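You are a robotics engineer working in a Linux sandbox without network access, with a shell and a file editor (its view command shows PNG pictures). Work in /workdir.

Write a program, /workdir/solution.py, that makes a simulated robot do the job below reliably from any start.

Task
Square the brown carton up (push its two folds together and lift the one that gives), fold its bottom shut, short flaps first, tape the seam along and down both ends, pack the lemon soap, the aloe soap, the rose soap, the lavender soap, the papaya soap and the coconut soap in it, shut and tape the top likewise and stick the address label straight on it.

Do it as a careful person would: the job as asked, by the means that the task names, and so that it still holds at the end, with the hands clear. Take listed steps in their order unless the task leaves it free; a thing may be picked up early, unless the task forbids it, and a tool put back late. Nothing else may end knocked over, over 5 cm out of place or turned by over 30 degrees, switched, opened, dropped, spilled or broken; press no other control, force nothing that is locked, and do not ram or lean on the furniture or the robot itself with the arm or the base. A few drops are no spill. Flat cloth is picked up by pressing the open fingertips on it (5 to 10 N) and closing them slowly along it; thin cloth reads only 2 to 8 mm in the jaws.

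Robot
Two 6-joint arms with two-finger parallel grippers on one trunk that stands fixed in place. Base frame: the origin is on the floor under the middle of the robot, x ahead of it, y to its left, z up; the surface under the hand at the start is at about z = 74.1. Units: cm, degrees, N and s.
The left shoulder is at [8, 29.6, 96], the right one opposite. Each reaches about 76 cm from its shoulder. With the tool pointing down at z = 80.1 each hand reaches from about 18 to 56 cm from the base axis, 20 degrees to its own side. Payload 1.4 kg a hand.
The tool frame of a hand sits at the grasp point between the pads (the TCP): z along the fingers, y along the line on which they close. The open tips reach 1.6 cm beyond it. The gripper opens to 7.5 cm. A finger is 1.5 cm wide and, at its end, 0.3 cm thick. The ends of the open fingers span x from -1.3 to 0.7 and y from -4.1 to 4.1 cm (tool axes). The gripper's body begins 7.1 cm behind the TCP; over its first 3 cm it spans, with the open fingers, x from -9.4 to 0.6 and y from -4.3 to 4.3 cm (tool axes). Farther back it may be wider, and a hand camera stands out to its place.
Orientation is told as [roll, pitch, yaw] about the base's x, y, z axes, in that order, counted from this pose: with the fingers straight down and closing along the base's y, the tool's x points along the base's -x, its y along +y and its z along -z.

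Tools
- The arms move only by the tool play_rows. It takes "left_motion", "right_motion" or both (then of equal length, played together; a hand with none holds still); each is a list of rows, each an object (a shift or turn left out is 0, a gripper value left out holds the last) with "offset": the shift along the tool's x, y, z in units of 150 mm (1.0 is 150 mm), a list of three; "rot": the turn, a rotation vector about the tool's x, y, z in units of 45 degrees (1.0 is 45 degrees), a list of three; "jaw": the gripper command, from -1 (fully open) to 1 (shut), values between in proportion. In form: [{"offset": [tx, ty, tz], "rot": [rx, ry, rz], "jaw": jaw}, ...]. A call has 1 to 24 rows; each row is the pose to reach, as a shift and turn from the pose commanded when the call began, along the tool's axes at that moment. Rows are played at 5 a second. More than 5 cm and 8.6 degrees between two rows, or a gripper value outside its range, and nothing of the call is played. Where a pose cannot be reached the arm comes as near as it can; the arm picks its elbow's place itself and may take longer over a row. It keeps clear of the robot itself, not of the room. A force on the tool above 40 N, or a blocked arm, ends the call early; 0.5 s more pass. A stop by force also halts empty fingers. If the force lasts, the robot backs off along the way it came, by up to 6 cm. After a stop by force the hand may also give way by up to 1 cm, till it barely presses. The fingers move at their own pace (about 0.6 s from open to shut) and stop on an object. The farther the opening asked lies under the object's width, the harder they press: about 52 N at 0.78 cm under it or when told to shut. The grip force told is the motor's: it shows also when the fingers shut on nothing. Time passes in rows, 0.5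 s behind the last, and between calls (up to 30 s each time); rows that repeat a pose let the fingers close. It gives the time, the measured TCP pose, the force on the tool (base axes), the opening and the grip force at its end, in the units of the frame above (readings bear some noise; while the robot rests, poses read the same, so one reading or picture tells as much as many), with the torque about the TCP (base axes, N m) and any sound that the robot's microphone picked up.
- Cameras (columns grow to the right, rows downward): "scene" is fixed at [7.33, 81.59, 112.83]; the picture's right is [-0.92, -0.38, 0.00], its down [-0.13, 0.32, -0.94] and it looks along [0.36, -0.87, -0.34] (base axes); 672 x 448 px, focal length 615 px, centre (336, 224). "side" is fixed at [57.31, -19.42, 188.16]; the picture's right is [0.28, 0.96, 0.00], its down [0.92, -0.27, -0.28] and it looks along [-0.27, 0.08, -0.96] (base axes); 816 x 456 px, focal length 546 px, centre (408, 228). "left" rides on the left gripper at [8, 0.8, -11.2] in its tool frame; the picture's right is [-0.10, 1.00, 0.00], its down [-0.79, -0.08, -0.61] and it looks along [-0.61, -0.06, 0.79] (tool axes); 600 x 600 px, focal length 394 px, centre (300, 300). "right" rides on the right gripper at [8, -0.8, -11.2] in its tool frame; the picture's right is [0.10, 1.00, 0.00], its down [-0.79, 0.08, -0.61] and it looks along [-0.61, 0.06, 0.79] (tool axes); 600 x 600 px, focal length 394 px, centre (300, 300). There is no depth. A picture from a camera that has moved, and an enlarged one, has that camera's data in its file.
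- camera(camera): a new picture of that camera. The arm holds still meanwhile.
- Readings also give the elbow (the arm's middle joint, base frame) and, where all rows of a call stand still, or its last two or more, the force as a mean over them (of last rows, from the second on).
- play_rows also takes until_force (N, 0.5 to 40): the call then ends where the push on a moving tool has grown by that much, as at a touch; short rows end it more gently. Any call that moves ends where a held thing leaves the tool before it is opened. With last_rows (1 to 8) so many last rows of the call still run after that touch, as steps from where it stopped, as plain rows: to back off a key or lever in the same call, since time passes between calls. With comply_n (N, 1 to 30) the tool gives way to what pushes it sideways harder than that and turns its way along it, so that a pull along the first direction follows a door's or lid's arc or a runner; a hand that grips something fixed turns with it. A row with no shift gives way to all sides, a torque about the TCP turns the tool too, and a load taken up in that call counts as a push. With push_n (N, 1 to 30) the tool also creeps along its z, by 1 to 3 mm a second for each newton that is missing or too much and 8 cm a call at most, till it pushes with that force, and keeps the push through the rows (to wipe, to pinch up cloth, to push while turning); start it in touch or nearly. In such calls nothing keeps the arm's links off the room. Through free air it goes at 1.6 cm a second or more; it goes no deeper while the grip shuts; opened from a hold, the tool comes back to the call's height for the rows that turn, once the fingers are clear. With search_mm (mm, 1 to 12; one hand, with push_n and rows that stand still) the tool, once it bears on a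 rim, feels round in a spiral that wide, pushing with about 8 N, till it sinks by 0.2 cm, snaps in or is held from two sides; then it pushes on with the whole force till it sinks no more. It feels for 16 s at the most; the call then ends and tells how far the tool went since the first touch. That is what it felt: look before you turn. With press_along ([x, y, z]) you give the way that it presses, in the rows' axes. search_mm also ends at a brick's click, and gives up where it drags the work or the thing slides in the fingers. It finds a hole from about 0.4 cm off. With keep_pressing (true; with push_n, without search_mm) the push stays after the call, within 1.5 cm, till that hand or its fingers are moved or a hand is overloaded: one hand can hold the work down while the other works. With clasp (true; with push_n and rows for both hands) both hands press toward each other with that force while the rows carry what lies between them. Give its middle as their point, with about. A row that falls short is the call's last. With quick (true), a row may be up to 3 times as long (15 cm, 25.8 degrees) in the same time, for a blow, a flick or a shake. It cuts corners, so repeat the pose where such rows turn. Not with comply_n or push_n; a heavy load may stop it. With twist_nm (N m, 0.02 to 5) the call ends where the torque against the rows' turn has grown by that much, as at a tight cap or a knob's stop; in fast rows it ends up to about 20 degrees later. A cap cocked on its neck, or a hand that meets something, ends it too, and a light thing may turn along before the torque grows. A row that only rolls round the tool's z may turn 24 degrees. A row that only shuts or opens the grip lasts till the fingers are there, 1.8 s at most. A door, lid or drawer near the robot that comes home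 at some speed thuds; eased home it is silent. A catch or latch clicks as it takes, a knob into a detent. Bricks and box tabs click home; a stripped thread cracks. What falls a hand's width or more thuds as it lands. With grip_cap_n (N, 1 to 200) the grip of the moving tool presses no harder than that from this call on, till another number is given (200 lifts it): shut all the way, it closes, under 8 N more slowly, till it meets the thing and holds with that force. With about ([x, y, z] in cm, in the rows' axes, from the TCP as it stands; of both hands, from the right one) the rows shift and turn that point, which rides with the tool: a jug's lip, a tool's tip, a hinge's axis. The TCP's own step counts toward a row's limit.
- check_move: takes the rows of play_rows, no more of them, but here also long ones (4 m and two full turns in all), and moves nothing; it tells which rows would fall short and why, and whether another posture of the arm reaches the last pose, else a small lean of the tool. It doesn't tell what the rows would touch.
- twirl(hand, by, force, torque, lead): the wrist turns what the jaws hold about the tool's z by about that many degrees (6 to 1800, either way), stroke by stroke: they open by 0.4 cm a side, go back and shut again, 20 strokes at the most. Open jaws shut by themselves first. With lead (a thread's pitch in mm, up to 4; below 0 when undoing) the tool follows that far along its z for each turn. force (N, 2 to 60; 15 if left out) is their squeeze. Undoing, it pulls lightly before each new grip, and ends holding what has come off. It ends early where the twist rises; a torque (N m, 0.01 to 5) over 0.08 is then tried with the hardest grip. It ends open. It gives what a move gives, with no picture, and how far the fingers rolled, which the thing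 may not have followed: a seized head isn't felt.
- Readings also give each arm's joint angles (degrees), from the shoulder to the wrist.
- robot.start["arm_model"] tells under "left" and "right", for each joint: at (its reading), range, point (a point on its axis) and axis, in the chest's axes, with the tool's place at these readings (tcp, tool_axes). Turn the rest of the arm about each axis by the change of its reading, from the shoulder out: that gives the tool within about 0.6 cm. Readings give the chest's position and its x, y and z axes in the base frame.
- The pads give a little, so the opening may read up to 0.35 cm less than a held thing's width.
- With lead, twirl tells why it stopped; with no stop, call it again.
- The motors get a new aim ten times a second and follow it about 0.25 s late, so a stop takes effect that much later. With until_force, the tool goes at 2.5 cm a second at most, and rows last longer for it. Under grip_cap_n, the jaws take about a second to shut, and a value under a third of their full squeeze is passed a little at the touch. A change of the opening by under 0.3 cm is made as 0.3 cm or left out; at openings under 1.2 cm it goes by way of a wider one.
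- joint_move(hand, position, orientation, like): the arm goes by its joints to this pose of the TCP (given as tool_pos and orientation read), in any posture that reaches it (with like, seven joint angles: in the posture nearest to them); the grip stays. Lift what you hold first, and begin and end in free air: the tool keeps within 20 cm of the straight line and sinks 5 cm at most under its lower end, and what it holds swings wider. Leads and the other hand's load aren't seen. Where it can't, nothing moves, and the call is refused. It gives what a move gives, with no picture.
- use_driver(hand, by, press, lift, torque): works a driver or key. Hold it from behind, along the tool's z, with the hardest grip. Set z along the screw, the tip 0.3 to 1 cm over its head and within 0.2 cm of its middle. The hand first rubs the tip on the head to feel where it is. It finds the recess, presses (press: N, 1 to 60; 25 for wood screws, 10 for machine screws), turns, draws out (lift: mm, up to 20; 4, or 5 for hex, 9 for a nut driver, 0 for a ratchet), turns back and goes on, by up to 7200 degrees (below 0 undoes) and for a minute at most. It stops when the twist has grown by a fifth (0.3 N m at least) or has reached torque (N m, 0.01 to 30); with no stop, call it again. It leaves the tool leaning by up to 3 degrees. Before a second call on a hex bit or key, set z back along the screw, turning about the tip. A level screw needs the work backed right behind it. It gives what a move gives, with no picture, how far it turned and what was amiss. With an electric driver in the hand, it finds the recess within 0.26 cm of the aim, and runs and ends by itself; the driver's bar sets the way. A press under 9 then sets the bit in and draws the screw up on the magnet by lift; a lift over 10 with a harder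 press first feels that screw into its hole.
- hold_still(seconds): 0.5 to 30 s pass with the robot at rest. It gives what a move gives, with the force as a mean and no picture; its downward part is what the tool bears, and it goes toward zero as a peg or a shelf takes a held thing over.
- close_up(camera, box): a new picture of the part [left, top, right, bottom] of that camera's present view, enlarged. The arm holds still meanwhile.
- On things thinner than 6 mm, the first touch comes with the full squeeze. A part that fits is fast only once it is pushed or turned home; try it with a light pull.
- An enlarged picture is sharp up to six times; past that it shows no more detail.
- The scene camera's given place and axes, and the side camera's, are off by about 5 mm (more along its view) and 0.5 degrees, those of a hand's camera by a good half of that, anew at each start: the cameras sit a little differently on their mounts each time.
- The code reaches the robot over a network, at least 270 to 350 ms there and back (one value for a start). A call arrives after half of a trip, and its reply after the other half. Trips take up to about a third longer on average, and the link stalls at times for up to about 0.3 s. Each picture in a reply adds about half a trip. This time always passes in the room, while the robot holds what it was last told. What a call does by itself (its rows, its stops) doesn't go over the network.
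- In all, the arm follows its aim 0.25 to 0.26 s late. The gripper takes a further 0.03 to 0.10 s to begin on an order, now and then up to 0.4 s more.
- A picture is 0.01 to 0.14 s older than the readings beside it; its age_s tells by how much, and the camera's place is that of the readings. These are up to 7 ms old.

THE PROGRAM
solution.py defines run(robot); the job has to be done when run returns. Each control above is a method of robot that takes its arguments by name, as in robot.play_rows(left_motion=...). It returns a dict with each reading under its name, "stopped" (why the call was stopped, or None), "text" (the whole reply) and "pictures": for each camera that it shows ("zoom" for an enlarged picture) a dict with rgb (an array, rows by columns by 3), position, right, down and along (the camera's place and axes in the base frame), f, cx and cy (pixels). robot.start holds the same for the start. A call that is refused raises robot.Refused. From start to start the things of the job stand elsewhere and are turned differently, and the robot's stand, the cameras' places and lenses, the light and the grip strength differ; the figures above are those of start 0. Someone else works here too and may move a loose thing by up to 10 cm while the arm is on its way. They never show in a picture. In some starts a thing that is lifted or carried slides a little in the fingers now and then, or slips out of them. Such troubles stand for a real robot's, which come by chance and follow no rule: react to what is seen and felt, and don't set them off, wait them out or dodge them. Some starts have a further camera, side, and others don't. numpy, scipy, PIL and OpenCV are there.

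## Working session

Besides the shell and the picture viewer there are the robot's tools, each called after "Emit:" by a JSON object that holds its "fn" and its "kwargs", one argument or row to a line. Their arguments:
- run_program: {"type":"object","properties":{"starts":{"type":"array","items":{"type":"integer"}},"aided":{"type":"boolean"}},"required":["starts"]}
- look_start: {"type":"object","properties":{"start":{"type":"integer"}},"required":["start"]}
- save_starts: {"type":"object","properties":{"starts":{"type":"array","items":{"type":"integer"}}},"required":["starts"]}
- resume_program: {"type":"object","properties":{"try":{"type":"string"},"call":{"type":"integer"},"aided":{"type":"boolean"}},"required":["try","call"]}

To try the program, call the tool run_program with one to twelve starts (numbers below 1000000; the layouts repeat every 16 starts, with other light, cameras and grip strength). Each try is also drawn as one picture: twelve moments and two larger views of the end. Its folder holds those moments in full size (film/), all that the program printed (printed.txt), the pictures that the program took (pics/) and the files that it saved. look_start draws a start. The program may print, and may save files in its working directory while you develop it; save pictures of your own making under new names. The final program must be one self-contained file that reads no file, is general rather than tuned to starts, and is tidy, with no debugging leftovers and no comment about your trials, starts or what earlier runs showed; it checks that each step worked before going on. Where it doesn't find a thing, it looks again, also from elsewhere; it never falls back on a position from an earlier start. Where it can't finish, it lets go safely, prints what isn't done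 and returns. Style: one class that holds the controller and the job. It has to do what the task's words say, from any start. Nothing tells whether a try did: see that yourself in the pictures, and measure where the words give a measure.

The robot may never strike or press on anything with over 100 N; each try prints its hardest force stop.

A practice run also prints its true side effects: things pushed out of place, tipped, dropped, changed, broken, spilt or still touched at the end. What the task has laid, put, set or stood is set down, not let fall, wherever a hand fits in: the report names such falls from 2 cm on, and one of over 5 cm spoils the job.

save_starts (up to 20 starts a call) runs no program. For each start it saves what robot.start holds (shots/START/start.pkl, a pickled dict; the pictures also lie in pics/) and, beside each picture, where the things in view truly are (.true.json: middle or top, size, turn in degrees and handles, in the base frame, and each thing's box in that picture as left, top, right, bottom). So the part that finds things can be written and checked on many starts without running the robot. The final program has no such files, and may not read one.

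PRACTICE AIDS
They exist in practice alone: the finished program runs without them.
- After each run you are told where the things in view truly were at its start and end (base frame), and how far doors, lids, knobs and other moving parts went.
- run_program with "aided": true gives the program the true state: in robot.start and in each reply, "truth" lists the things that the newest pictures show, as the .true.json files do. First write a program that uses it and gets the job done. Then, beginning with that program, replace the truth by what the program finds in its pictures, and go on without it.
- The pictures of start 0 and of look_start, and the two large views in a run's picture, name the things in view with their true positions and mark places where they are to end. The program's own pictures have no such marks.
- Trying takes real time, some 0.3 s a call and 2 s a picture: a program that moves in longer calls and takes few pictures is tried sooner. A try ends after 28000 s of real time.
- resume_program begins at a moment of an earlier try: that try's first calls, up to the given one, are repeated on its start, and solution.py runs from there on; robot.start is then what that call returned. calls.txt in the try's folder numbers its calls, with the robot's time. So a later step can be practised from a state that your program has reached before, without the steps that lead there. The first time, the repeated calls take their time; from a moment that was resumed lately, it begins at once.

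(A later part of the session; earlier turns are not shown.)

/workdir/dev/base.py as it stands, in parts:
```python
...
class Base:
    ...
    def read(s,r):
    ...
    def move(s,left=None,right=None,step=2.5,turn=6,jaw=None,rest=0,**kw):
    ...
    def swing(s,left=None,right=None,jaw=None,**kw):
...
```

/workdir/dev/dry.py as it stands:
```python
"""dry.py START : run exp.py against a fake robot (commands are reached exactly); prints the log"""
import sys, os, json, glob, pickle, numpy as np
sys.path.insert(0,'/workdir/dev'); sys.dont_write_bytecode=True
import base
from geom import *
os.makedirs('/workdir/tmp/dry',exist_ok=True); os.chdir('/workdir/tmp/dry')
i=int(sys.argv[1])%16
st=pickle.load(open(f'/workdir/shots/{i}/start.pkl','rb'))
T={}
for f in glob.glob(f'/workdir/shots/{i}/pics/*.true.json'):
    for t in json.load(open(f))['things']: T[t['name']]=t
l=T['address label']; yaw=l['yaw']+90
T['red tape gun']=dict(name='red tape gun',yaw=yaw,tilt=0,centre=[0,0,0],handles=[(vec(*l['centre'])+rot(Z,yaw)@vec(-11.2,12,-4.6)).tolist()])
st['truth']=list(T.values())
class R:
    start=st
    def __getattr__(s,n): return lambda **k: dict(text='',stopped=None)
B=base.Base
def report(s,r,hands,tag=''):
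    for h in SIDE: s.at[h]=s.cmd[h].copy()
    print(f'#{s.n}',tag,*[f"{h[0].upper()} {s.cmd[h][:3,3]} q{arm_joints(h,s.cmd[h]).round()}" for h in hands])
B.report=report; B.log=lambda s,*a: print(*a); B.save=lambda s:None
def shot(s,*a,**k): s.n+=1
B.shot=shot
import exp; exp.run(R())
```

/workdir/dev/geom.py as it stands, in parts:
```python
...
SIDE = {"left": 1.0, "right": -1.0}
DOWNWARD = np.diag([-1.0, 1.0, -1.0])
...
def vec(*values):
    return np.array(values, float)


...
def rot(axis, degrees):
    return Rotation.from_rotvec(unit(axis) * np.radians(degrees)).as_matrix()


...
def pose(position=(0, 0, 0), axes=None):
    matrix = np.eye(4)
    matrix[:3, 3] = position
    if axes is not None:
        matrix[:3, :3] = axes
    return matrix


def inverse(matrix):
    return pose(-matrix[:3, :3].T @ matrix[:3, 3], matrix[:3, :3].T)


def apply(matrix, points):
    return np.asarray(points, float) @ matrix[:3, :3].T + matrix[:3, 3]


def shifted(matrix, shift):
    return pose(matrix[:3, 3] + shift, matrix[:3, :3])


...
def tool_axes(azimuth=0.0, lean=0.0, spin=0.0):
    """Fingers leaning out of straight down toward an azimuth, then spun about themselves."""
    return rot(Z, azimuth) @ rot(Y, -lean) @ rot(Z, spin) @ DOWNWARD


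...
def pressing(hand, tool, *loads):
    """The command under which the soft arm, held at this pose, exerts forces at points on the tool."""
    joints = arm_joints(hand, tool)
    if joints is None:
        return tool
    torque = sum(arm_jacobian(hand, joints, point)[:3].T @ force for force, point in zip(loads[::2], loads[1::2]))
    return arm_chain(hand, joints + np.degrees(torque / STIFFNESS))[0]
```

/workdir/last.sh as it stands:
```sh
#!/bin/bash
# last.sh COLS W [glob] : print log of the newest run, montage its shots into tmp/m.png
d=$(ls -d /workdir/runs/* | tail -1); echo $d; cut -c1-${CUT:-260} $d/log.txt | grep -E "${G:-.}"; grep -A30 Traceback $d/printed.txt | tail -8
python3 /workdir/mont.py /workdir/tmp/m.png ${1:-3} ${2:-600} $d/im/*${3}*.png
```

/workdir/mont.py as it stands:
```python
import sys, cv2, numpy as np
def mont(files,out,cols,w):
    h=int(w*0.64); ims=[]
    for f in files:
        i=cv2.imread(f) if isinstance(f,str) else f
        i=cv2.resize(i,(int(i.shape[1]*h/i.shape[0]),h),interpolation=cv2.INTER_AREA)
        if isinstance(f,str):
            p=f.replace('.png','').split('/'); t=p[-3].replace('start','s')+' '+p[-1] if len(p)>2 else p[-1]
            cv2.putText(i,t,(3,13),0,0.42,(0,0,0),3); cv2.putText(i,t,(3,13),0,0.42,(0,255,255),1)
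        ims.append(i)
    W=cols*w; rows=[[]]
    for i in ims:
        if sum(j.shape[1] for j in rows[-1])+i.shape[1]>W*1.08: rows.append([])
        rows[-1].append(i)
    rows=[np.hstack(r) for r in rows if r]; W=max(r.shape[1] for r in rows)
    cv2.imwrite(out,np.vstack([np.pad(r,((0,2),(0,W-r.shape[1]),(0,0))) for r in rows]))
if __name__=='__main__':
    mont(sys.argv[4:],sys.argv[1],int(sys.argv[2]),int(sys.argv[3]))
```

```bash
cd /workdir && CUT=200 ./last.sh 3 560
```

```text
/workdir/runs/018_start6
#1 t=3.7  | L [33.9 17.4 89.7] e[-0.   0.2 -0.1] a1.4 F[ 0.5 -0.5 -0.1] w7.5 | R [ 38.1 -44.8  94.8] e[ 0.1  0.2 -0.2] a0.8 F[ 2.  -0.6  1.2] w5.0
#2 shot right : G[47.2, -42.7, 79.2] yaw10.0 tilt0 lbf=0 ltf=0 lw=2 rbf=-0
#3 t=7.4  | R [ 38.7 -46.2  79. ] e[ 0.3 -0.1  0.4] a0.7 F[0.4 0.  0.5] w5.0
#4 t=9.3 grip | R [ 39.  -46.6  79.2] e[ 0.6 -0.5  0.6] a1.5 F[ 0.1 -0.1  0.2] w2.18
#5 t=12.3  | R [ 36.9 -45.7  96.2] e[-1.5  0.4 -2.8] a6.6 F[-0.2 -0.1 -5. ] w2.18
#6 t=16.0  | R [ 35.1  -2.1 105.4] e[-0.7 -0.8 -3.2] a7.2 F[-1.3 -1.4 -4.1] w2.18
#7 t=17.6  | R [ 35.5  -2.  103.3] e[-0.4 -0.7 -2.2] a6.7 F[-0.1 -0.2 -3.6] w2.18
#8 t=21.9  | R [34.9 -2.1 99.9] e[1.1 1.2 3.8] a9.0 F[-0.5 -0.6  7.3] w2.18
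#9 shot scene : C[42.0, -5.1, 75.4] yaw-78.0 tilt0 G[40.1, -2.3, 92.5] yaw4.0 tilt84 fbf=0 ftf=0 lbf=0 ltf=0 lw=2
#10 t=25.2  | R [30.8 -3.1 99.8] e[1.8 1.4 3.5] a11.3 F[1.1 0.5 5.6] w2.18
#11 shot scene : C[42.0, -5.1, 75.4] yaw-78.0 tilt0 G[36.5, -3.1, 92.4] yaw6.0 tilt84 fbf=0 kbf=0 lbf=0 ltf=0 lw=2
#12 t=28.6  | R [26.  -4.1 99.8] e[1.9 1.4 3.5] a11.4 F[1.8 0.2 4.1] w2.18
#13 shot scene : C[42.0, -5.1, 75.4] yaw-78.0 tilt0 G[31.8, -4.3, 92.4] yaw5.0 tilt83 fbf=-0 ftf=0 lbf=0.4 ltf=0 lw=2
#14 shot left : C[42.0, -5.1, 75.4] yaw-78.0 tilt0 G[31.8, -4.3, 92.4] yaw5.0 tilt83 fbf=-0 ftf=0 lbf=0.4 ltf=0 lw=2
#15 t=33.7  | R [ 25.5  -4.2 102.1] e[-0.6 -0.9 -3.3] a8.0 F[-0.3 -0.3 -5.2] w2.18
#16 shot scene : C[42.0, -5.1, 75.4] yaw-78.0 tilt0 G[30.8, -4.6, 94.1] yaw2.0 tilt83 fbf=-0 ftf=0 lbf=0.4 ltf=0 lw=2
#17 shot left : C[42.0, -5.1, 75.4] yaw-78.0 tilt0 G[30.8, -4.6, 94.1] yaw2.0 tilt83 fbf=-0 ftf=0 lbf=0.4 ltf=0 lw=2
```

View /workdir/tmp/m.png

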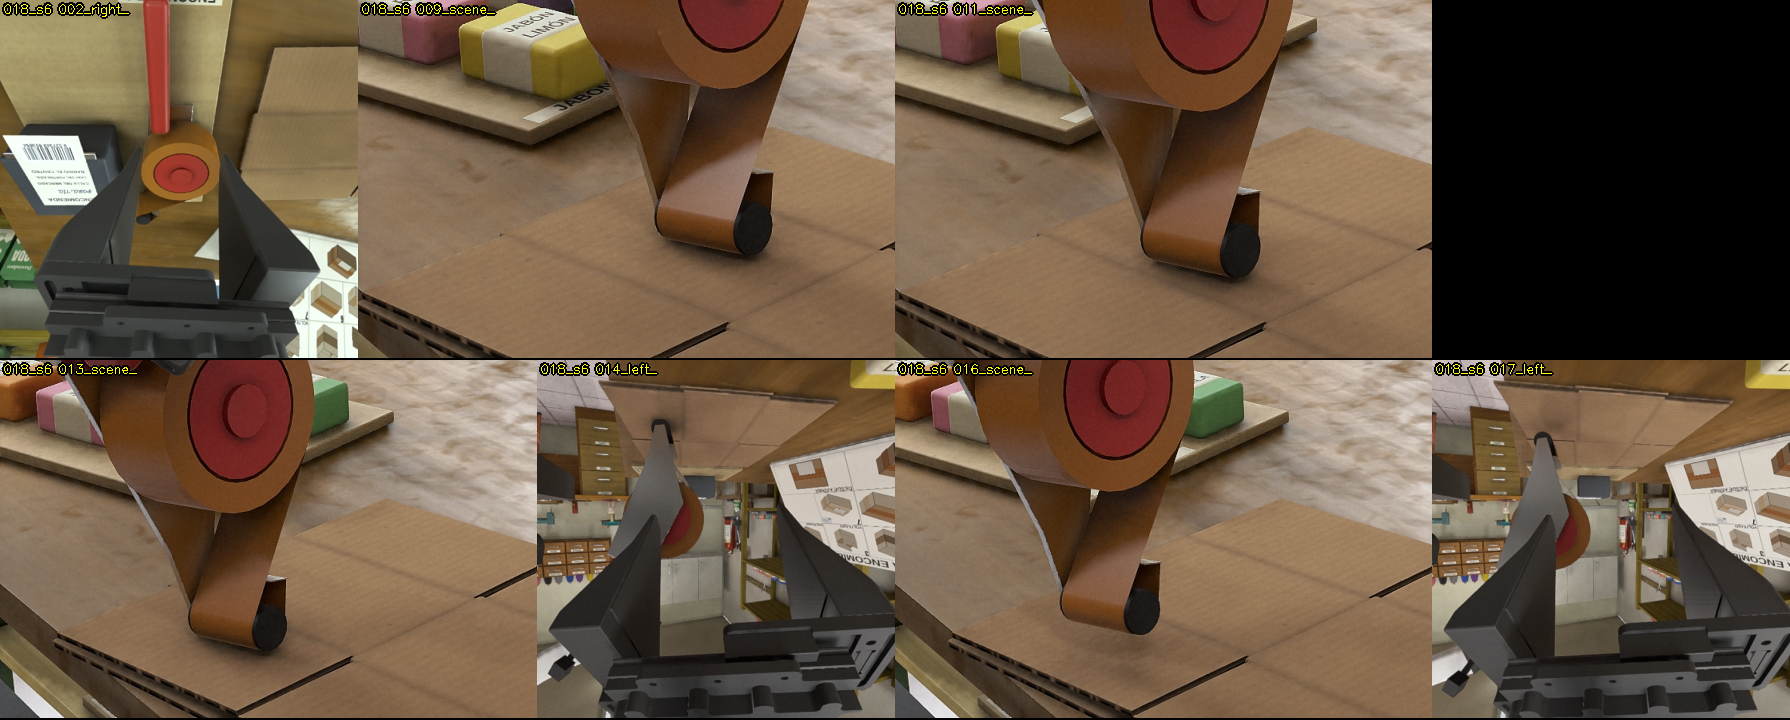

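```bash
cd /workdir && grep -E "^#(3[6-9]|4[0-2]) " runs/011_start15/log.txt | cut -c1-200; head -4 runs/012_start15/log.txt | cut -c1-200; cat > dev/exp.py <<'EOF'
from base import *
TIP=vec(-0.3,0,1.6); ROLLER=vec(23.3,-3.25,0); COM=vec(11.5,1.5,0)
def run(robot):
    s=Base(robot,('011_start15',38))
    zt=s.mem['zt']; H=s.mem['H']
    F=pose((42.3,1.6,zt),rot(Z,-9))
    def tip(h,p,A,f=(0,0,0)):
        return pressing(h,F@pose(vec(*p)-A@TIP,A),F[:3,:3]@vec(*f),TIP)
    def gun(p,phi,f=0,drag=0):
        A=F[:3,:3]@rot(X,2)@rot(Z,90-phi); T=pose(apply(F,p)-A@ROLLER,A)@H
        return pressing('right',T,f*F[:3,1]+drag*F[:3,0],apply(inverse(H),ROLLER),4.3*Z,apply(inverse(H),COM))
    mid=apply(F,(0,-12,9))
    y=-12.3; z=8.3; ph=0
    A=tool_axes(-40,25)
    s.move(right=gun((-2,-15,z),ph),left=tip('left',(0,0,16.7),A,(0,0,-18)),step=.7,rest=2)
    s.move(right=gun((-2,y,z),ph,8),left=tip('left',(0,0,16.7),A,(0,-4,-18)),step=.7,rest=2)
    s.shot('side',mid,8)
    s.move(right=gun((1,y,z),ph,8),step=.7,rest=2)
    s.shot('side',mid,8)
    s.move(right=gun((4.5,y,z),ph,8,1),step=.7,rest=2)
    s.shot('side',mid,8)
    s.move(right=gun((8,y,z),ph,8,1),step=.7,rest=2)
    s.shot('side',mid,8);s.shot('scene',mid,8)
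    s.move(right=gun((8,-16,z),ph),left=tip('left',(0,0,16.7),A,(0,0,-18)),step=.7,rest=2)
    s.shot('side',mid,8);s.shot('scene',mid,8)
EOF
python3 dev/dry.py 15
```

```text
#36 t=97.6  | R [ 25.1 -34.9  84.3] e[-0.4 -0.8 -0.2] a3.0 F[ 0.6 -0.7 -4.3] w2.18
#37 shot side : C[42.3, 1.6, 75.4] yaw-99.0 tilt0 G[26.3, -27.3, 84.8] yaw67.0 tilt2 kbf=0 ktf=0 kw=85.7 lbf=0 ltf=0.8 lw=94.3 rw=94.3
#38 shot side : C[42.3, 1.6, 75.4] yaw-99.0 tilt0 G[26.3, -27.3, 84.8] yaw67.0 tilt2 kbf=0 ktf=0 kw=85.7 lbf=0 ltf=0.8 lw=94.3 rw=94.3
#39 t=101.5  | R [ 26.  -29.8  84.2] e[-0.7 -1.1 -0.5] a3.5 F[ 0.6 -0.6 -4.1] w2.18
#40 shot side : C[42.3, 1.6, 75.4] yaw-99.0 tilt0 G[26.7, -22.3, 85.0] yaw70.0 tilt2 kbf=0 ktf=0 kw=85.7 lbf=0 ltf=0.8 lw=94.4 rw=94.4
#41 t=105.7  | R [ 33.6 -30.7  84.1] e[-0.9 -0.9 -0.6] a3.5 F[-1.2  0.5 -4.3] w2.18
#42 shot side : C[42.3, 1.6, 75.4] yaw-99.0 tilt0 G[34.4, -23.1, 84.9] yaw70.0 tilt2 kbf=0 ktf=0 kw=85.6 lbf=0 ltf=0.8 lw=94.4 rw=94.4
#39 t=102.5  | R [ 26.5 -28.   85.9] e[-1.4 -1.5 -0.9] a5.2 F[-0.6 -1.6 -4.5] w2.18
#40 shot side : C[42.3, 1.6, 75.4] yaw-99.0 tilt0 G[27.3, -20.7, 86.5] yaw69.0 tilt1 kbf=0 ktf=0 kw=83.2 lbf=0 ltf=0.8 lw=96.8 rbf=-0 rw=96.8
#41 t=106.7  | R [ 34.6 -29.1  86.2] e[-1.2 -1.4 -0.7] a4.7 F[-1.9 -1.2 -3.6] w2.18
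#42 shot side : C[42.3, 1.6, 75.4] yaw-99.0 tilt0 G[35.3, -21.6, 86.8] yaw70.0 tilt0 kbf=0 ktf=0 kw=81.7 lbf=0 ltf=0.8 lw=98.3 rbf=-0 rw=98.3
#39  L [37.2  5.9 86.9] q[ 37.  33.  87.  53.  86. -11.] R [ 31.9 -33.2  82.7] q[-10.   7. 133.  39.  70. -91.]
#40  L [37.1  3.6 87.2] q[ 38.  33.  86.  50.  82. -10.] R [ 33.1 -27.6  83.1] q[ -3.   7. 133.  36.  63. -86.]
#42  R [ 36.  -27.9  83.2] q[ -3.  13. 126.  38.  63. -87.]
#44  R [ 40.2 -28.4  83.5] q[ -3.  19. 116.  39.  63. -86.]
#46  R [ 43.6 -28.7  83.6] q[ -3.  26. 107.  43.  63. -87.]
#49  L [37.2  5.9 86.9] q[ 37.  33.  87.  53.  86. -11.] R [ 41.6 -35.8  83. ] q[-11.  26. 106.  47.  70. -92.]
```

Emit:
{"fn": "resume_program", "kwargs": {
  "try": "011_start15",
  "call": 38,
  "aided": true
}}

```text
start 15: the program ran to its end; ended at 119 s after 13 calls; force stops 1, the hardest at 56 N; side effects: pc gun is still touched; soap carton back is still touched; picture: runs/019_start15/film.png
truly, at the start (base frame, cm): brown carton middle [44.2, 7.4, 75.4], turned -94.0 degrees; lemon soap middle [38.8, 31.3, 77.6], turned -26.0 degrees; brown carton inside top [39.7, 7.6, 83.5], turned -94.0 degrees; aloe soap middle [46.4, 27.6, 77.6], turned -26.0 degrees; rose soap middle [43.1, 40.0, 77.6], turned -26.0 degrees; lavender soap middle [50.7, 36.2, 77.6], turned -26.0 degrees; papaya soap middle [47.4, 48.6, 77.6], turned -26.0 degrees; coconut soap middle [55.0, 44.8, 77.6], turned -26.0 degrees; address label middle [50.4, -50.9, 83.8], turned -83.0 degrees; brown carton back bottom flap middle [34.1, -8.0, 76.3], turned to 0.0 degrees (shut 90.0, open 0.0); brown carton right bottom flap middle [34.3, -11.1, 75.6], turned to -0.0 degrees (shut 90.0, open 0.0); brown carton front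 bottom flap middle [35.0, 7.9, 75.4], turned to 0.0 degrees (shut 90.0, open 0.0); brown carton left bottom flap middle [35.6, 10.9, 76.0], turned to 0.0 degrees (shut 90.0, open 0.0); soap board middle [46.7, 37.6, 75.7], turned -26.0 degrees; brown carton back wall middle [43.2, -8.6, 76.3], turned to 178.0 degrees (shut 90.0, open 0.0); brown carton right wall middle [43.0, -11.6, 75.6], turned to 2.0 degrees (shut 90.0, open 0.0)
truly, at the end (base frame, cm): brown carton middle [38.6, -4.0, 75.4], turned -98.0 degrees; lemon soap middle [38.8, 31.3, 77.6], turned -26.0 degrees; brown carton inside top [34.1, -3.4, 83.5], turned -98.0 degrees; aloe soap middle [46.6, 27.6, 77.6], turned -26.0 degrees; rose soap middle [43.1, 40.0, 77.6], turned -26.0 degrees; lavender soap middle [50.7, 36.2, 77.6], turned -26.0 degrees; papaya soap middle [47.4, 48.6, 77.6], turned -26.0 degrees; coconut soap middle [55.0, 44.8, 77.6], turned -26.0 degrees; address label middle [50.4, -50.9, 83.8], turned -83.0 degrees; brown carton back wall middle [40.1, 7.2, 87.0], turned to 45.0 degrees (shut 90.0, open 0.0); brown carton back bottom flap middle [31.0, 8.5, 87.0], turned to 0.0 degrees (shut 90.0, open 0.0); brown carton left wall middle [40.8, 12.6, 81.1], turned to 135.0 degrees (shut 90.0, open 0.0); brown carton back top flap middle [49.1, 6.0, 87.0], turned to 0.0 degrees (shut 90.0, open 0.0); red tape gun middle [40.7, -29.1, 83.2], turned 78.0 degrees; packing tool board middle [48.1, -44.7, 75.7], turned -83.0 degrees; brown carton left bottom flap middle [32.1, 13.8, 81.1], turned to 0.0 degrees (shut 90.0, open 0.0)
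truly, parts that move: brown carton back bottom flap turns from 90 (shut) to 0 (open) degrees: 0 at the start, 0 to 0 on the way, 0 at the end; brown carton right bottom flap turns from 90 (shut) to 0 (open) degrees: -0 at the start, -0 to -0 on the way, -0 at the end; brown carton front bottom flap turns from 90 (shut) to 0 (open) degrees: 0 at the start, 0 to 0 on the way, 0 at the end; brown carton left bottom flap turns from 90 (shut) to 0 (open) degrees: 0 at the start, 0 to 0 on the way, 0 at the end; brown carton back wall turns from 90 (shut) to 0 (open) degrees: 178 at the start, 45 to 178 on the way, 45 at the end; brown carton right wall turns from 90 (shut) to 0 (open) degrees: 2 at the start, 2 to 135 on the way, 135 at the end; brown carton back top flap turns from 90 (shut) to 0 (open) degrees: 0 at the start, 0 to 0 on the way, 0 at the end; brown carton left top flap turns from 90 (shut) to 0 (open) degrees: 0.8 at the start, 0.8 to 0.8 on the way, 0.8 at the end
```

```bash
cd /workdir && CUT=200 ./last.sh 3 560
```

```text
/workdir/runs/019_start15
#39 t=102.1  | L [42.1  5.6 92.8] e[ 4.8 -0.3  5.8] a14.5 F[ 1.6  3.9 17.9] w0.0 | R [ 30.9 -34.2  82.1] e[-0.9 -1.  -0.5] a3.3 F[-0.9  0.2 -3.9] w2.18
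#40 t=105.2  | L [42.2  6.1 92.5] e[5.1 2.5 5.3] a14.6 F[ 2.2  7.  19.1] w0.0 | R [ 32.3 -28.7  82.4] e[-0.8 -1.1 -0.7] a3.8 F[-0.8 -0.2 -3.7] w2.18
#41 shot side : C[42.3, 1.5, 75.4] yaw-99.0 tilt0 G[31.5, -21.5, 84.4] yaw82.0 tilt10 kbf=0 ktf=0 kw=69.8 lbf=0 ltf=0.8 rbf=-0 rw=110.2
#42 t=107.8  | R [ 35.5 -28.9  82.6] e[-0.6 -1.1 -0.6] a3.6 F[-1.5  0.2 -4.2] w2.18
#43 shot side : C[42.2, 1.5, 75.4] yaw-99.0 tilt0 G[34.6, -21.7, 84.6] yaw82.0 tilt10 kbf=0 ktf=0 kw=69.8 lbf=0 ltf=0.8 rbf=-0 rw=110.2
#44 t=110.8  | R [ 39.4 -29.3  82.7] e[-0.8 -0.9 -0.8] a3.7 F[-1.   0.3 -4.3] w2.18
#45 shot side : C[42.2, 1.5, 75.4] yaw-99.0 tilt0 G[38.6, -22.0, 84.7] yaw82.0 tilt10 kbf=0 ktf=0 kw=69.8 lbf=0 ltf=0.8 rbf=-0 rw=110.2
#46 t=113.6  | R [ 42.9 -29.6  82.8] e[-0.8 -0.9 -0.8] a3.7 F[-1.4  0.7 -4. ] w2.18
#47 shot side : C[42.2, 1.5, 75.4] yaw-99.0 tilt0 G[42.0, -22.2, 84.8] yaw82.0 tilt10 kbf=0 ktf=0 kw=69.8 lbf=0 ltf=0.8 rw=110.2
#48 shot scene : C[42.2, 1.5, 75.4] yaw-99.0 tilt0 G[42.0, -22.2, 84.8] yaw82.0 tilt10 kbf=0 ktf=0 kw=69.8 lbf=0 ltf=0.8 lw=110.2 rw=110.2
#49 t=118.0  | L [39.6  6.7 89. ] e[0. 0. 0.] a0.0 F[0.5 1.1 7.5] w0.0 | R [ 40.9 -36.7  82.2] e[0. 0. 0.] a0.0 F[-2.6  0.4 -4.1] w2.18 stopped in row 13 (left hand): the force on the tool passed its 
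#50 shot side : C[38.6, -4.0, 75.4] yaw-98.0 tilt0 G[40.7, -29.1, 83.2] yaw78.0 tilt3 kbf=0 ktf=0 kw=45 lbf=0 ltf=0.8 rw=135
#51 shot scene : G[40.7, -29.1, 83.2] yaw78.0 tilt3 kbf=0 ktf=0 kw=45 lbf=0 ltf=0.8 lw=135
```

View /workdir/tmp/m.png

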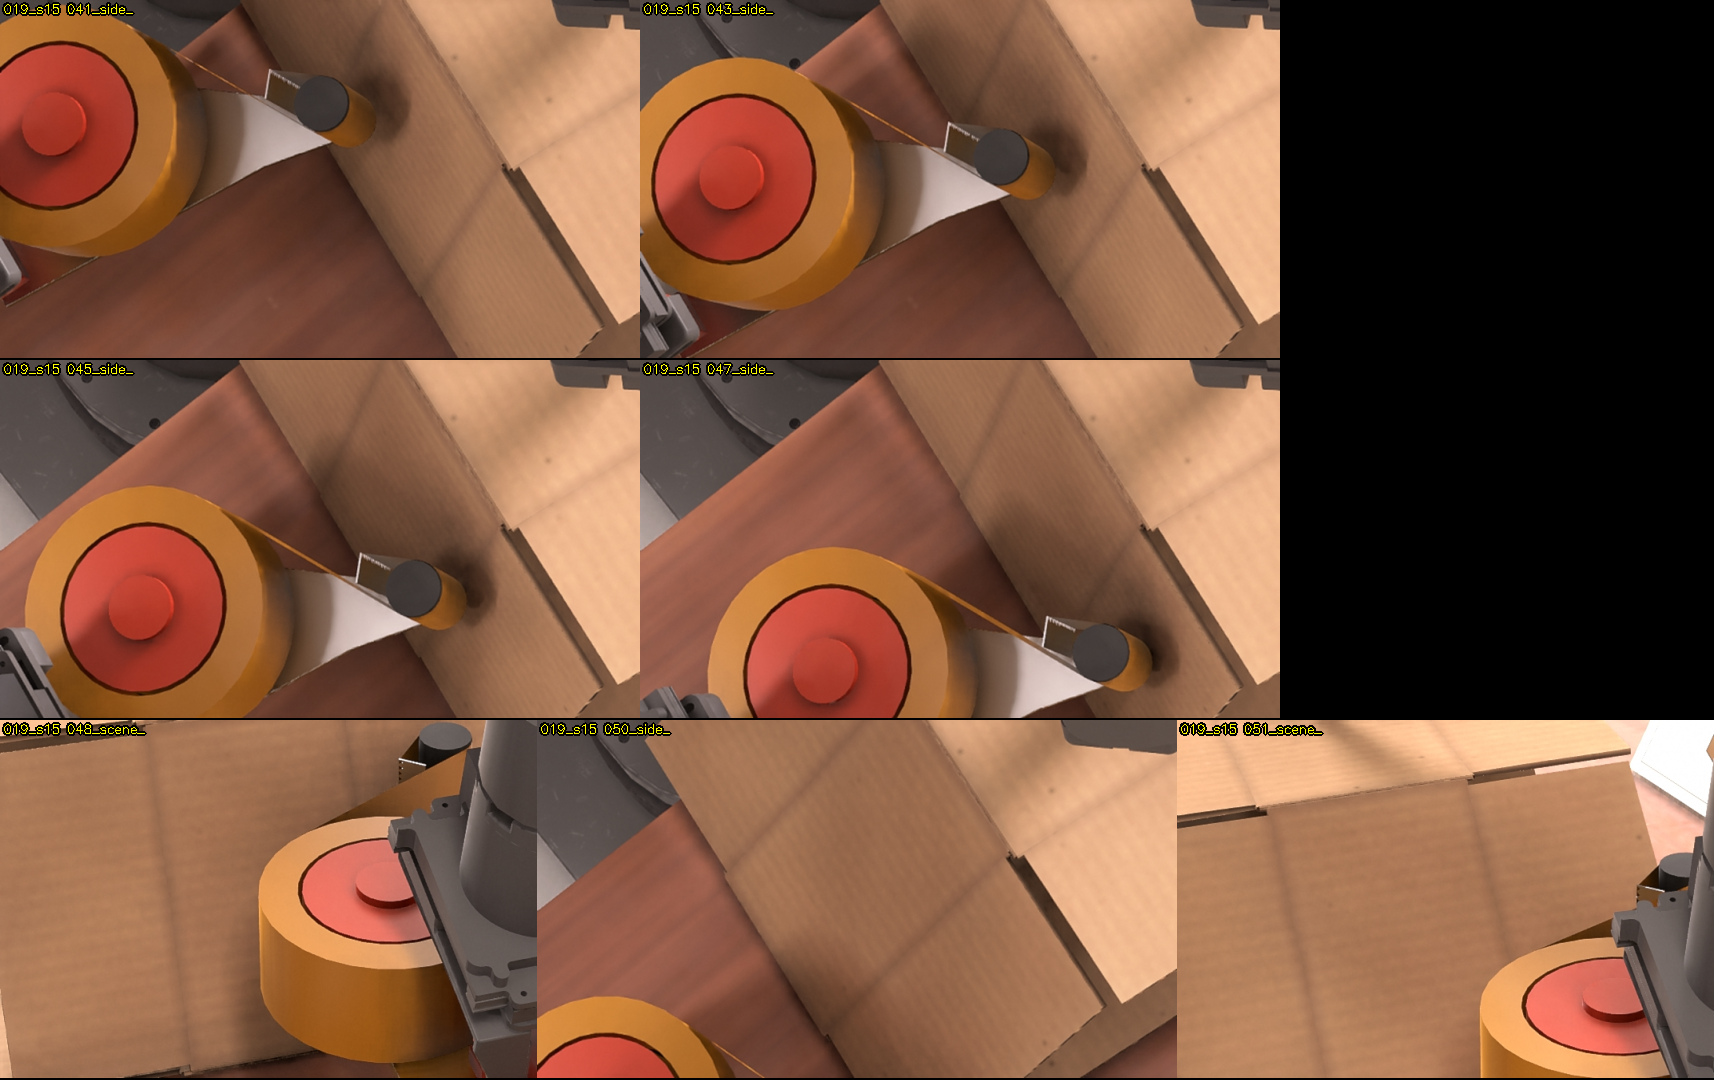

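```bash
cd /workdir
cat > dev/exp.py <<'EOF'
from base import *
TIP=vec(-0.3,0,1.6)
def run(robot):
    s=Base(robot,('010_start15',26))
    zt=s.mem['zt']
    F=pose((42.3,1.6,zt),rot(Z,-9))
    def clasp(h,c,yaw,psi,gap=0,f=0,beta=38):
        sg=SIDE[h]; R=rot(Z,yaw)
        A=R@rot(Y,psi)@rot(X,-sg*(90-beta))@rot(Z,sg*90)@DOWNWARD
        p=vec(*c)+R@vec(0,sg*(11.36+.5+gap),0)
        return pressing(h,pose(p-A@TIP,A),-sg*f*R[:,1],TIP)
    def both(*a,**k): return {h:clasp(h,*a,**k) for h in SIDE}
    c=vec(42.3,1.6,zt+8.3); p0=-60
    s.move(right=shifted(s.cmd['right'],(0,-4,3)))
    s.swing(**both(c+10*Z,-9,p0,5),jaw={'left':0,'right':7.5})
    s.move(**both(c,-9,p0,2.5))
    s.move(**both(c,-9,p0,0,6),step=.7,rest=2)
    s.shot('scene',c,25)
    c2=vec(42,-3,zt+17.5)
    ways=[(c+4*Z,-6,p0)]+[(c+(c2-c)*min(1,.5+k/8),0,p0+10*k) for k in range(1,10)]
    s.move(**{h:[clasp(h,*w,0,6) for w in ways[:5]] for h in SIDE},step=1.5,turn=4)
    s.shot('scene',c2,25)
    s.move(**{h:[clasp(h,*w,0,6) for w in ways[5:]] for h in SIDE},step=1.5,turn=4)
    s.shot('scene',c2,25)
    c3=vec(42,-3,zt+12.6)
    s.move(**both(c3,0,p0+90,0,6),step=1)
    s.shot('scene',c2,25)
    s.move(**both(c3,0,p0+90,3),step=1)
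    s.shot('scene',c2,25);s.shot('side',c2,25)
EOF
python3 dev/dry.py 15
```

```text
#27  R [ 39.9 -18.7  92.4] q[ 4. 22. 96. 55. 61. 13.]
#28  L [44.1 19.5 94.1] q[-10.  22. 124.  -6.  23.  66.] R [ 38.4 -15.9  94.1] q[ -2.   5. 157. -46.  45.  95.]
#29  L [43.7 17.  84.1] q[ -6.  41. 130. -36.  26.  73.] R [ 38.8 -13.5  84.1] q[  4.  42. 156. -84.  50.  99.]
#30  L [41.9 13.2 84.4] q[ -0.  41. 132. -43.  26.  79.] R [38.5 -9.8 84.8] q[ 11.  42. 154. -86.  52. 101.]
#32  L [40.8  8.7 94.7] q[  9.  16. 122.  12.  38. 100.] R [ 40.9 -14.7  94.5] q[ -1.  18. 119.  27.  34.  85.]
  !! margin right -0.2 [-1.  44.4 80.3 88.2 36.6 86.6]
#34  L [42.5  8.6 94.5] q[ 8. 42. 83. 77. 33. 99.] R [ 42.6 -14.6  94.4] q[-1. 44. 80. 88. 37. 87.]
#36  L [42.5  8.6 89.6] q[ 8. 47. 87. 69. 33. 99.] R [ 42.6 -14.6  89.5] q[-1. 49. 84. 80. 37. 87.]
#38  L [42.6 12.9 88.9] q[ 2. 48. 86. 75. 37. 93.] R [ 42.6 -18.9  88.9] q[-7. 51. 81. 85. 42. 81.]
```

```bash
cd /workdir && sed -i 's/beta=38/beta=30/; s/p0=-60/p0=-56/; s/c2=vec(42,-3/c2=vec(39,-1/; s/c3=vec(42,-3/c3=vec(41,-2/' dev/exp.py && python3 dev/dry.py 15
```

```text
#27  R [ 39.9 -18.7  92.4] q[ 4. 22. 96. 55. 61. 13.]
#28  L [44.3 19.6 94.1] q[-10.  30. 112.  17.  17.  53.] R [ 38.6 -16.1  94.1] q[ -4.  11. 152. -43.  34.  95.]
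#29  L [43.9 17.1 84.1] q[ -6.  45. 119. -15.  19.  63.] R [ 39.  -13.7  84.1] q[  1.  44. 150. -77.  39.  99.]
#30  L [42.4 13.5 84.3] q[ -1.  44. 123. -26.  19.  72.] R [ 38.7 -10.2  84.6] q[  8.  44. 149. -80.  42. 102.]
#32  L [38.1 11.2 94.3] q[  4.  17. 127.  16.  29.  94.] R [ 38.1 -13.2  94.2] q[  0.  18. 125.  23.  28.  88.]
#34  L [39.5 11.1 94.1] q[ 3. 38. 97. 76. 27. 94.] R [ 39.5 -13.1  94. ] q[ 0. 40. 95. 81. 29. 88.]
#36  L [41.4 10.  89.2] q[ 5. 47. 93. 68. 26. 96.] R [ 41.5 -14.   89.1] q[-1. 50. 90. 78. 30. 86.]
#38  L [41.6 14.1 88.7] q[-1. 49. 90. 76. 31. 88.] R [ 41.6 -18.1  88.7] q[-7. 52. 87. 84. 34. 80.]
```

Emit:
{"fn": "resume_program", "kwargs": {
  "try": "010_start15",
  "call": 26,
  "aided": true
}}

```text
start 15: the program ran to its end; ended at 102 s after 15 calls; force stops 0; side effects: soap carton left is still touched; picture: runs/020_start15/film.png
truly, at the start (base frame, cm): brown carton middle [44.2, 7.4, 75.4], turned -94.0 degrees; lemon soap middle [38.8, 31.3, 77.6], turned -26.0 degrees; brown carton inside top [39.7, 7.6, 83.5], turned -94.0 degrees; aloe soap middle [46.4, 27.6, 77.6], turned -26.0 degrees; rose soap middle [43.1, 40.0, 77.6], turned -26.0 degrees; lavender soap middle [50.7, 36.2, 77.6], turned -26.0 degrees; papaya soap middle [47.4, 48.6, 77.6], turned -26.0 degrees; coconut soap middle [55.0, 44.8, 77.6], turned -26.0 degrees; address label middle [50.4, -50.9, 83.8], turned -83.0 degrees; brown carton back bottom flap middle [34.1, -8.0, 76.3], turned to 0.0 degrees (shut 90.0, open 0.0); brown carton right bottom flap middle [34.3, -11.1, 75.6], turned to -0.0 degrees (shut 90.0, open 0.0); brown carton front bottom flap middle [35.0, 7.9, 75.4], turned to 0.0 degrees (shut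 90.0, open 0.0); brown carton left bottom flap middle [35.6, 10.9, 76.0], turned to 0.0 degrees (shut 90.0, open 0.0); soap board middle [46.7, 37.6, 75.7], turned -26.0 degrees; brown carton back wall middle [43.2, -8.6, 76.3], turned to 178.0 degrees (shut 90.0, open 0.0); brown carton right wall middle [43.0, -11.6, 75.6], turned to 2.0 degrees (shut 90.0, open 0.0)
truly, at the end (base frame, cm): brown carton middle [42.7, 10.1, 75.4], turned -94.0 degrees; lemon soap middle [38.8, 31.3, 77.6], turned -26.0 degrees; aloe soap middle [46.6, 27.6, 77.6], turned -26.0 degrees; lavender soap middle [50.7, 36.2, 77.6], turned -26.0 degrees; papaya soap middle [47.4, 48.6, 77.6], turned -26.0 degrees; coconut soap middle [55.0, 44.8, 77.6], turned -26.0 degrees; address label middle [50.4, -50.9, 83.8], turned -83.0 degrees; brown carton left wall middle [43.1, 16.4, 82.1], turned to 53.1 degrees (shut 90.0, open 0.0); brown carton left bottom flap middle [34.4, 17.1, 82.1], turned to 0.0 degrees (shut 90.0, open 0.0); brown carton left top flap middle [51.9, 15.8, 82.0], turned to 0.9 degrees (shut 90.0, open 0.0); brown carton back wall middle [42.0, 0.5, 88.5], turned to 126.9 degrees (shut 90.0, open 0.0); brown carton right wall middle [41.6, -5.8, 81.9], turned to 53.1 degrees (shut 90.0, open 0.0); brown carton back bottom flap middle [32.9, 1.2, 88.5], turned to 0.0 degrees (shut 90.0, open 0.0); brown carton right top flap middle [50.3, -6.4, 81.8], turned to -0.0 degrees (shut 90.0, open 0.0); brown carton front bottom flap middle [33.6, 10.8, 75.4], turned to 0.7 degrees (shut 90.0, open 0.0); brown carton back top flap middle [51.1, -0.1, 88.5], turned to 0.0 degrees (shut 90.0, open 0.0)
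truly, parts that move: brown carton back bottom flap turns from 90 (shut) to 0 (open) degrees: 0 at the start, 0 to 0 on the way, 0 at the end; brown carton right bottom flap turns from 90 (shut) to 0 (open) degrees: -0 at the start, -0 to 1.2 on the way, 1.2 at the end; brown carton front bottom flap turns from 90 (shut) to 0 (open) degrees: 0 at the start, 0 to 0.7 on the way, 0.7 at the end; brown carton left bottom flap turns from 90 (shut) to 0 (open) degrees: 0 at the start, 0 to 0 on the way, 0 at the end; brown carton back wall turns from 90 (shut) to 0 (open) degrees: 178 at the start, 86.8 to 178 on the way, 126.9 at the end; brown carton right wall turns from 90 (shut) to 0 (open) degrees: 2 at the start, 2 to 93.2 on the way, 53.1 at the end; brown carton right top flap turns from 90 (shut) to 0 (open) degrees: -0 at the start, -0 to -0 on the way, -0 at the end; brown carton left wall turns from 90 (shut) to 0 (open) degrees: 93.2 at the start, 47.2 to 93.2 on the way, 53.1 at the end
```

```bash
cd /workdir && CUT=200 ./last.sh 3 560
```

```text
/workdir/runs/020_start15
#27 t=78.9  | R [ 39.5 -18.7  91.5] e[-0.4  0.1 -0.9] a1.5 F[-0.7  0.1 -1. ] w0.0
#28 t=81.9  | L [44.5 19.9 94.2] e[0.2 0.3 0.1] a1.2 F[0.6 0.8 0.4] w0.0 | R [ 38.7 -16.2  93.8] e[ 0.1 -0.1 -0.3] a0.6 F[1.6 0.6 0.3] w7.51
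#29 t=83.8  | L [44.3 17.3 85. ] e[0.4 0.2 0.9] a1.9 F[-1.5  0.   0.7] w0.0 | R [ 38.9 -13.8  84.4] e[-0.1 -0.2  0.3] a0.4 F[-0.1 -1.1  1.6] w7.51
#30 t=86.2  | L [43.4 14.4 85.1] e[1.  0.9 0.8] a3.7 F[1.  3.  2.5] w0.0 | R [ 38.8 -10.8  84.6] e[ 0.1 -0.7 -0. ] a1.1 F[-0.7 -2.9  0.3] w7.51
#31 shot scene : C[42.4, 1.4, 75.4] yaw-98.0 tilt0 kbf=0 ktf=0 kw=91 lbf=0 ltf=0.8 lw=89 rbf=-0 rtf=-0 rw=89
#32 t=90.9  | L [37.9 11.3 93.7] e[-0.2  0.1 -0.6] a0.4 F[ 0.3  0.  -1.1] w0.0 | R [ 38.  -13.3  93.8] e[-0.1 -0.1 -0.5] a1.1 F[ 0.   0.9 -1.6] w7.51
#33 shot scene : C[41.5, 2.2, 75.4] yaw-98.0 tilt0 kbf=0 ktf=0 kw=103.4 lbf=0 ltf=0.8 lw=76.6 rbf=1.2 rtf=-0 rw=76.6
#34 t=95.2  | L [39.3 11.2 94.1] e[-0.2  0.   0.1] a0.7 F[-1.6 -0.4 -0.5] w0.0 | R [ 39.6 -13.1  94.6] e[ 0.1 -0.   0.6] a1.1 F[-1.   0.   0.8] w7.51
#35 shot scene : C[41.5, 2.2, 75.4] yaw-98.0 tilt0 kbf=0 ktf=0 kw=103.4 lbf=0 ltf=0.8 lw=76.6 rbf=1.2 rtf=-0 rw=76.6
#36 t=97.7  | L [41.4 10.  89.8] e[-0.   0.   0.6] a1.2 F[-1.6 -0.1 -0.4] w0.0 | R [ 41.6 -13.9  90.1] e[0.1 0.2 1. ] a1.9 F[-0.4 -0.5  1.1] w7.51
#37 shot scene : C[42.6, 9.2, 76.1] yaw-93.0 tilt4 kbf=0 ktf=0 kw=132.8 lbf=0 ltf=0.8 lw=47.2 rtf=-0 rw=47.2
#38 t=100.2  | L [41.7 14.  89.1] e[ 0.1 -0.1  0.5] a0.9 F[-1.9 -0.7  0.1] w0.0 | R [ 41.7 -17.8  89. ] e[0.1 0.3 0.3] a0.1 F[-0.1 -0.4 -0.2] w7.51
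#39 shot scene : C[42.7, 10.1, 75.4] yaw-94.0 tilt0 fbf=0.7 kbf=0 ktf=0 kw=126.9 lbf=0 ltf=0.9 lw=53.1 rtf=-0 rw=53.1
#40 shot side : C[42.7, 10.1, 75.4] yaw-94.0 tilt0 fbf=0.7 kbf=0 ktf=0 kw=126.9 lbf=0 ltf=0.9 lw=53.1 rtf=-0 rw=53.1
#41 shot side : C[42.7, 10.1, 75.4] yaw-94.0 tilt0 fbf=0.7 kbf=0 ktf=0 kw=126.9 lbf=0 ltf=0.9 lw=53.1 rtf=-0 rw=53.1
```

View /workdir/tmp/m.png

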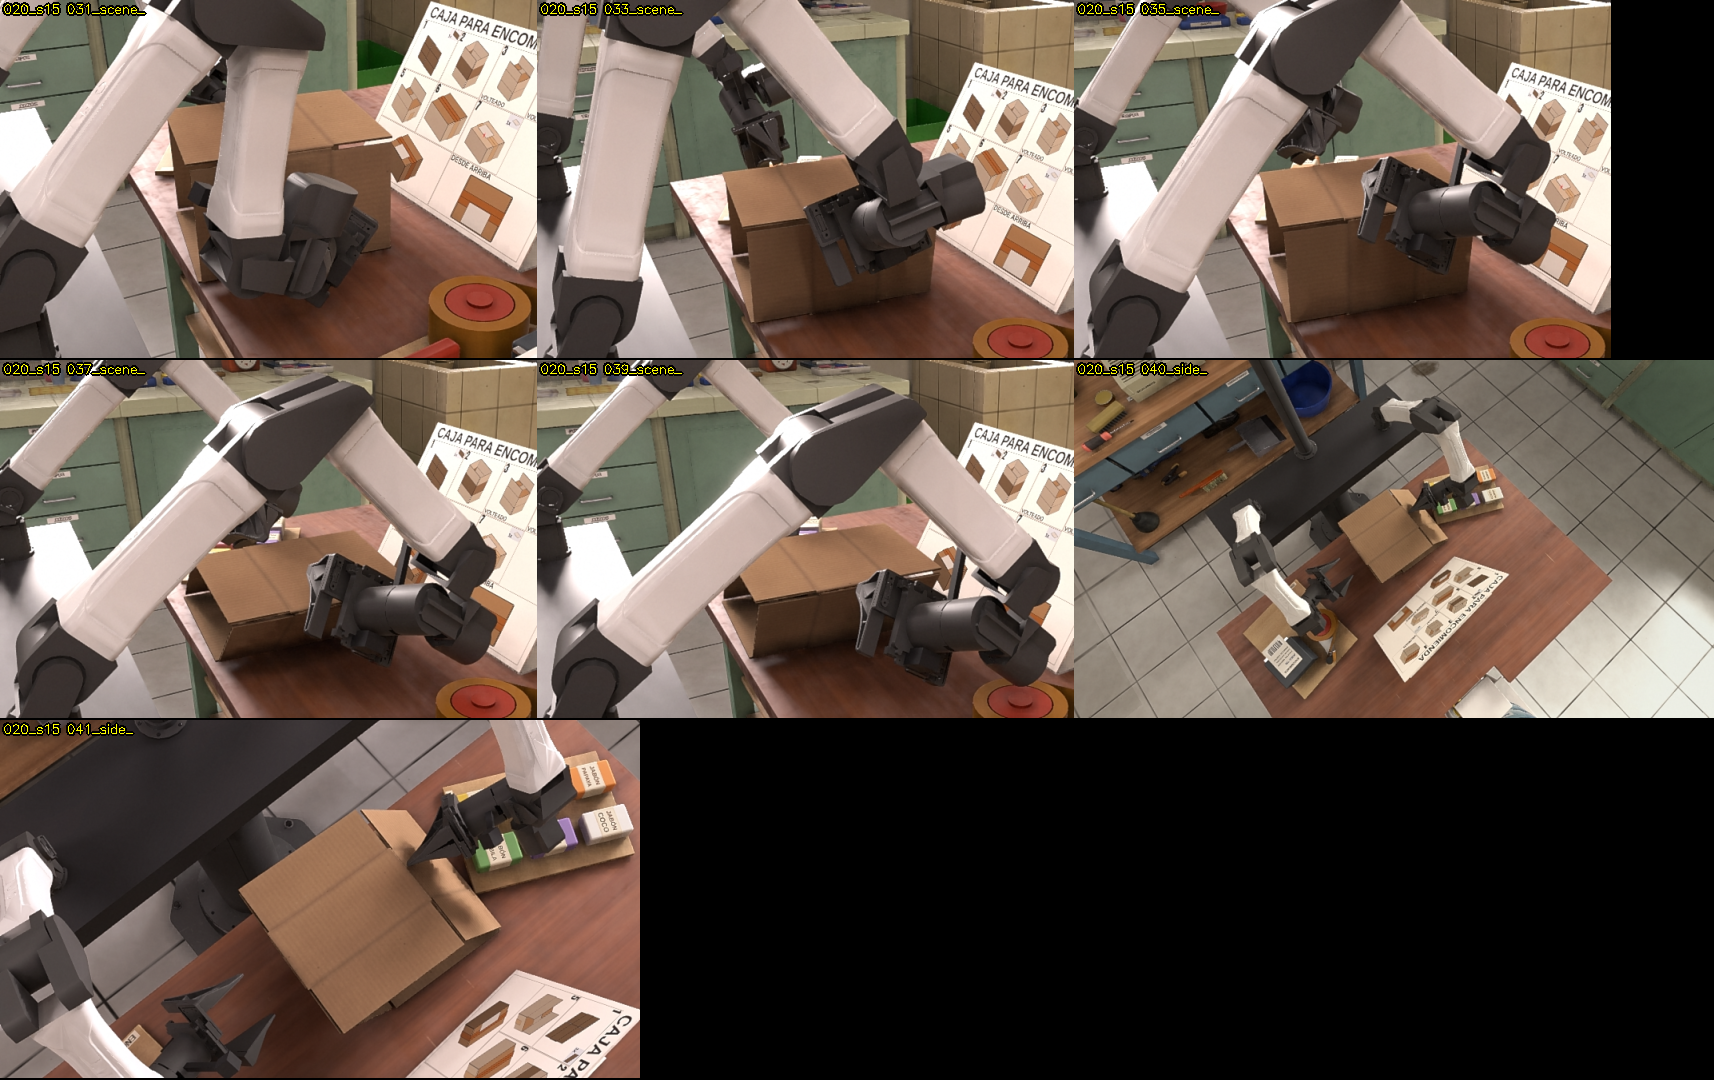

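```bash
cd /workdir && python3 - <<'EOF'
import re
s=open('dev/exp.py').read()
s=s.replace(",0,6)",",0,13)").replace("11.36+.5+gap","11.36+.4+gap")
s=s.replace("    s.move(**{h:[clasp(h,*w,0,13) for w in ways[:5]] for h in SIDE},step=1.5,turn=4)\n","    s.move(**{h:[clasp(h,*w,0,13) for w in ways[:1]] for h in SIDE},step=1.5,turn=4)\n    s.shot('side',c2,22)\n    s.move(**{h:[clasp(h,*w,0,13) for w in ways[1:5]] for h in SIDE},step=1.5,turn=4)\n")
s=s.replace("s.shot('scene',c,25)","s.shot('side',c,22)").replace("    s.shot('scene',c2,25)\n","    s.shot('side',c2,22)\n")
open('dev/exp.py','w').write(s)
EOF
python3 dev/dry.py 15
```

```text
#27  R [ 39.9 -18.7  92.4] q[ 4. 22. 96. 55. 61. 13.]
#28  L [44.2 19.5 94.1] q[-10.  30. 112.  17.  18.  53.] R [ 38.6 -16.   94.1] q[ -4.  11. 152. -43.  34.  95.]
#29  L [43.9 17.  84.1] q[ -6.  45. 119. -16.  19.  63.] R [ 39.  -13.6  84.1] q[  1.  44. 150. -78.  39.  99.]
#30  L [41.1 12.1 84.6] q[  1.  45. 124. -26.  17.  72.] R [37.9 -9.  85.2] q[  9.  44. 148. -81.  40. 103.]
#32  L [40.5 12.2 88.7] q[  1.  35. 130. -28.  19.  78.] R [38.3 -9.1 89.1] q[  8.  32. 147. -65.  36. 100.]
#34  L [37.4 10.  94.9] q[  6.  17. 127.  16.  27.  95.] R [ 37.4 -12.   94.9] q[  2.  18. 125.  23.  26.  88.]
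#36  L [39.3  9.9 94.6] q[ 5. 38. 97. 75. 25. 94.] R [ 39.3 -11.9  94.6] q[ 2. 40. 95. 81. 26. 88.]
#38  L [41.2  8.7 89.8] q[ 7. 47. 93. 68. 24. 96.] R [ 41.3 -12.7  89.6] q[ 1. 50. 90. 78. 27. 86.]
#40  L [41.6 14.  88.7] q[-1. 49. 91. 76. 31. 89.] R [ 41.6 -18.   88.7] q[-7. 52. 87. 84. 34. 80.]
```

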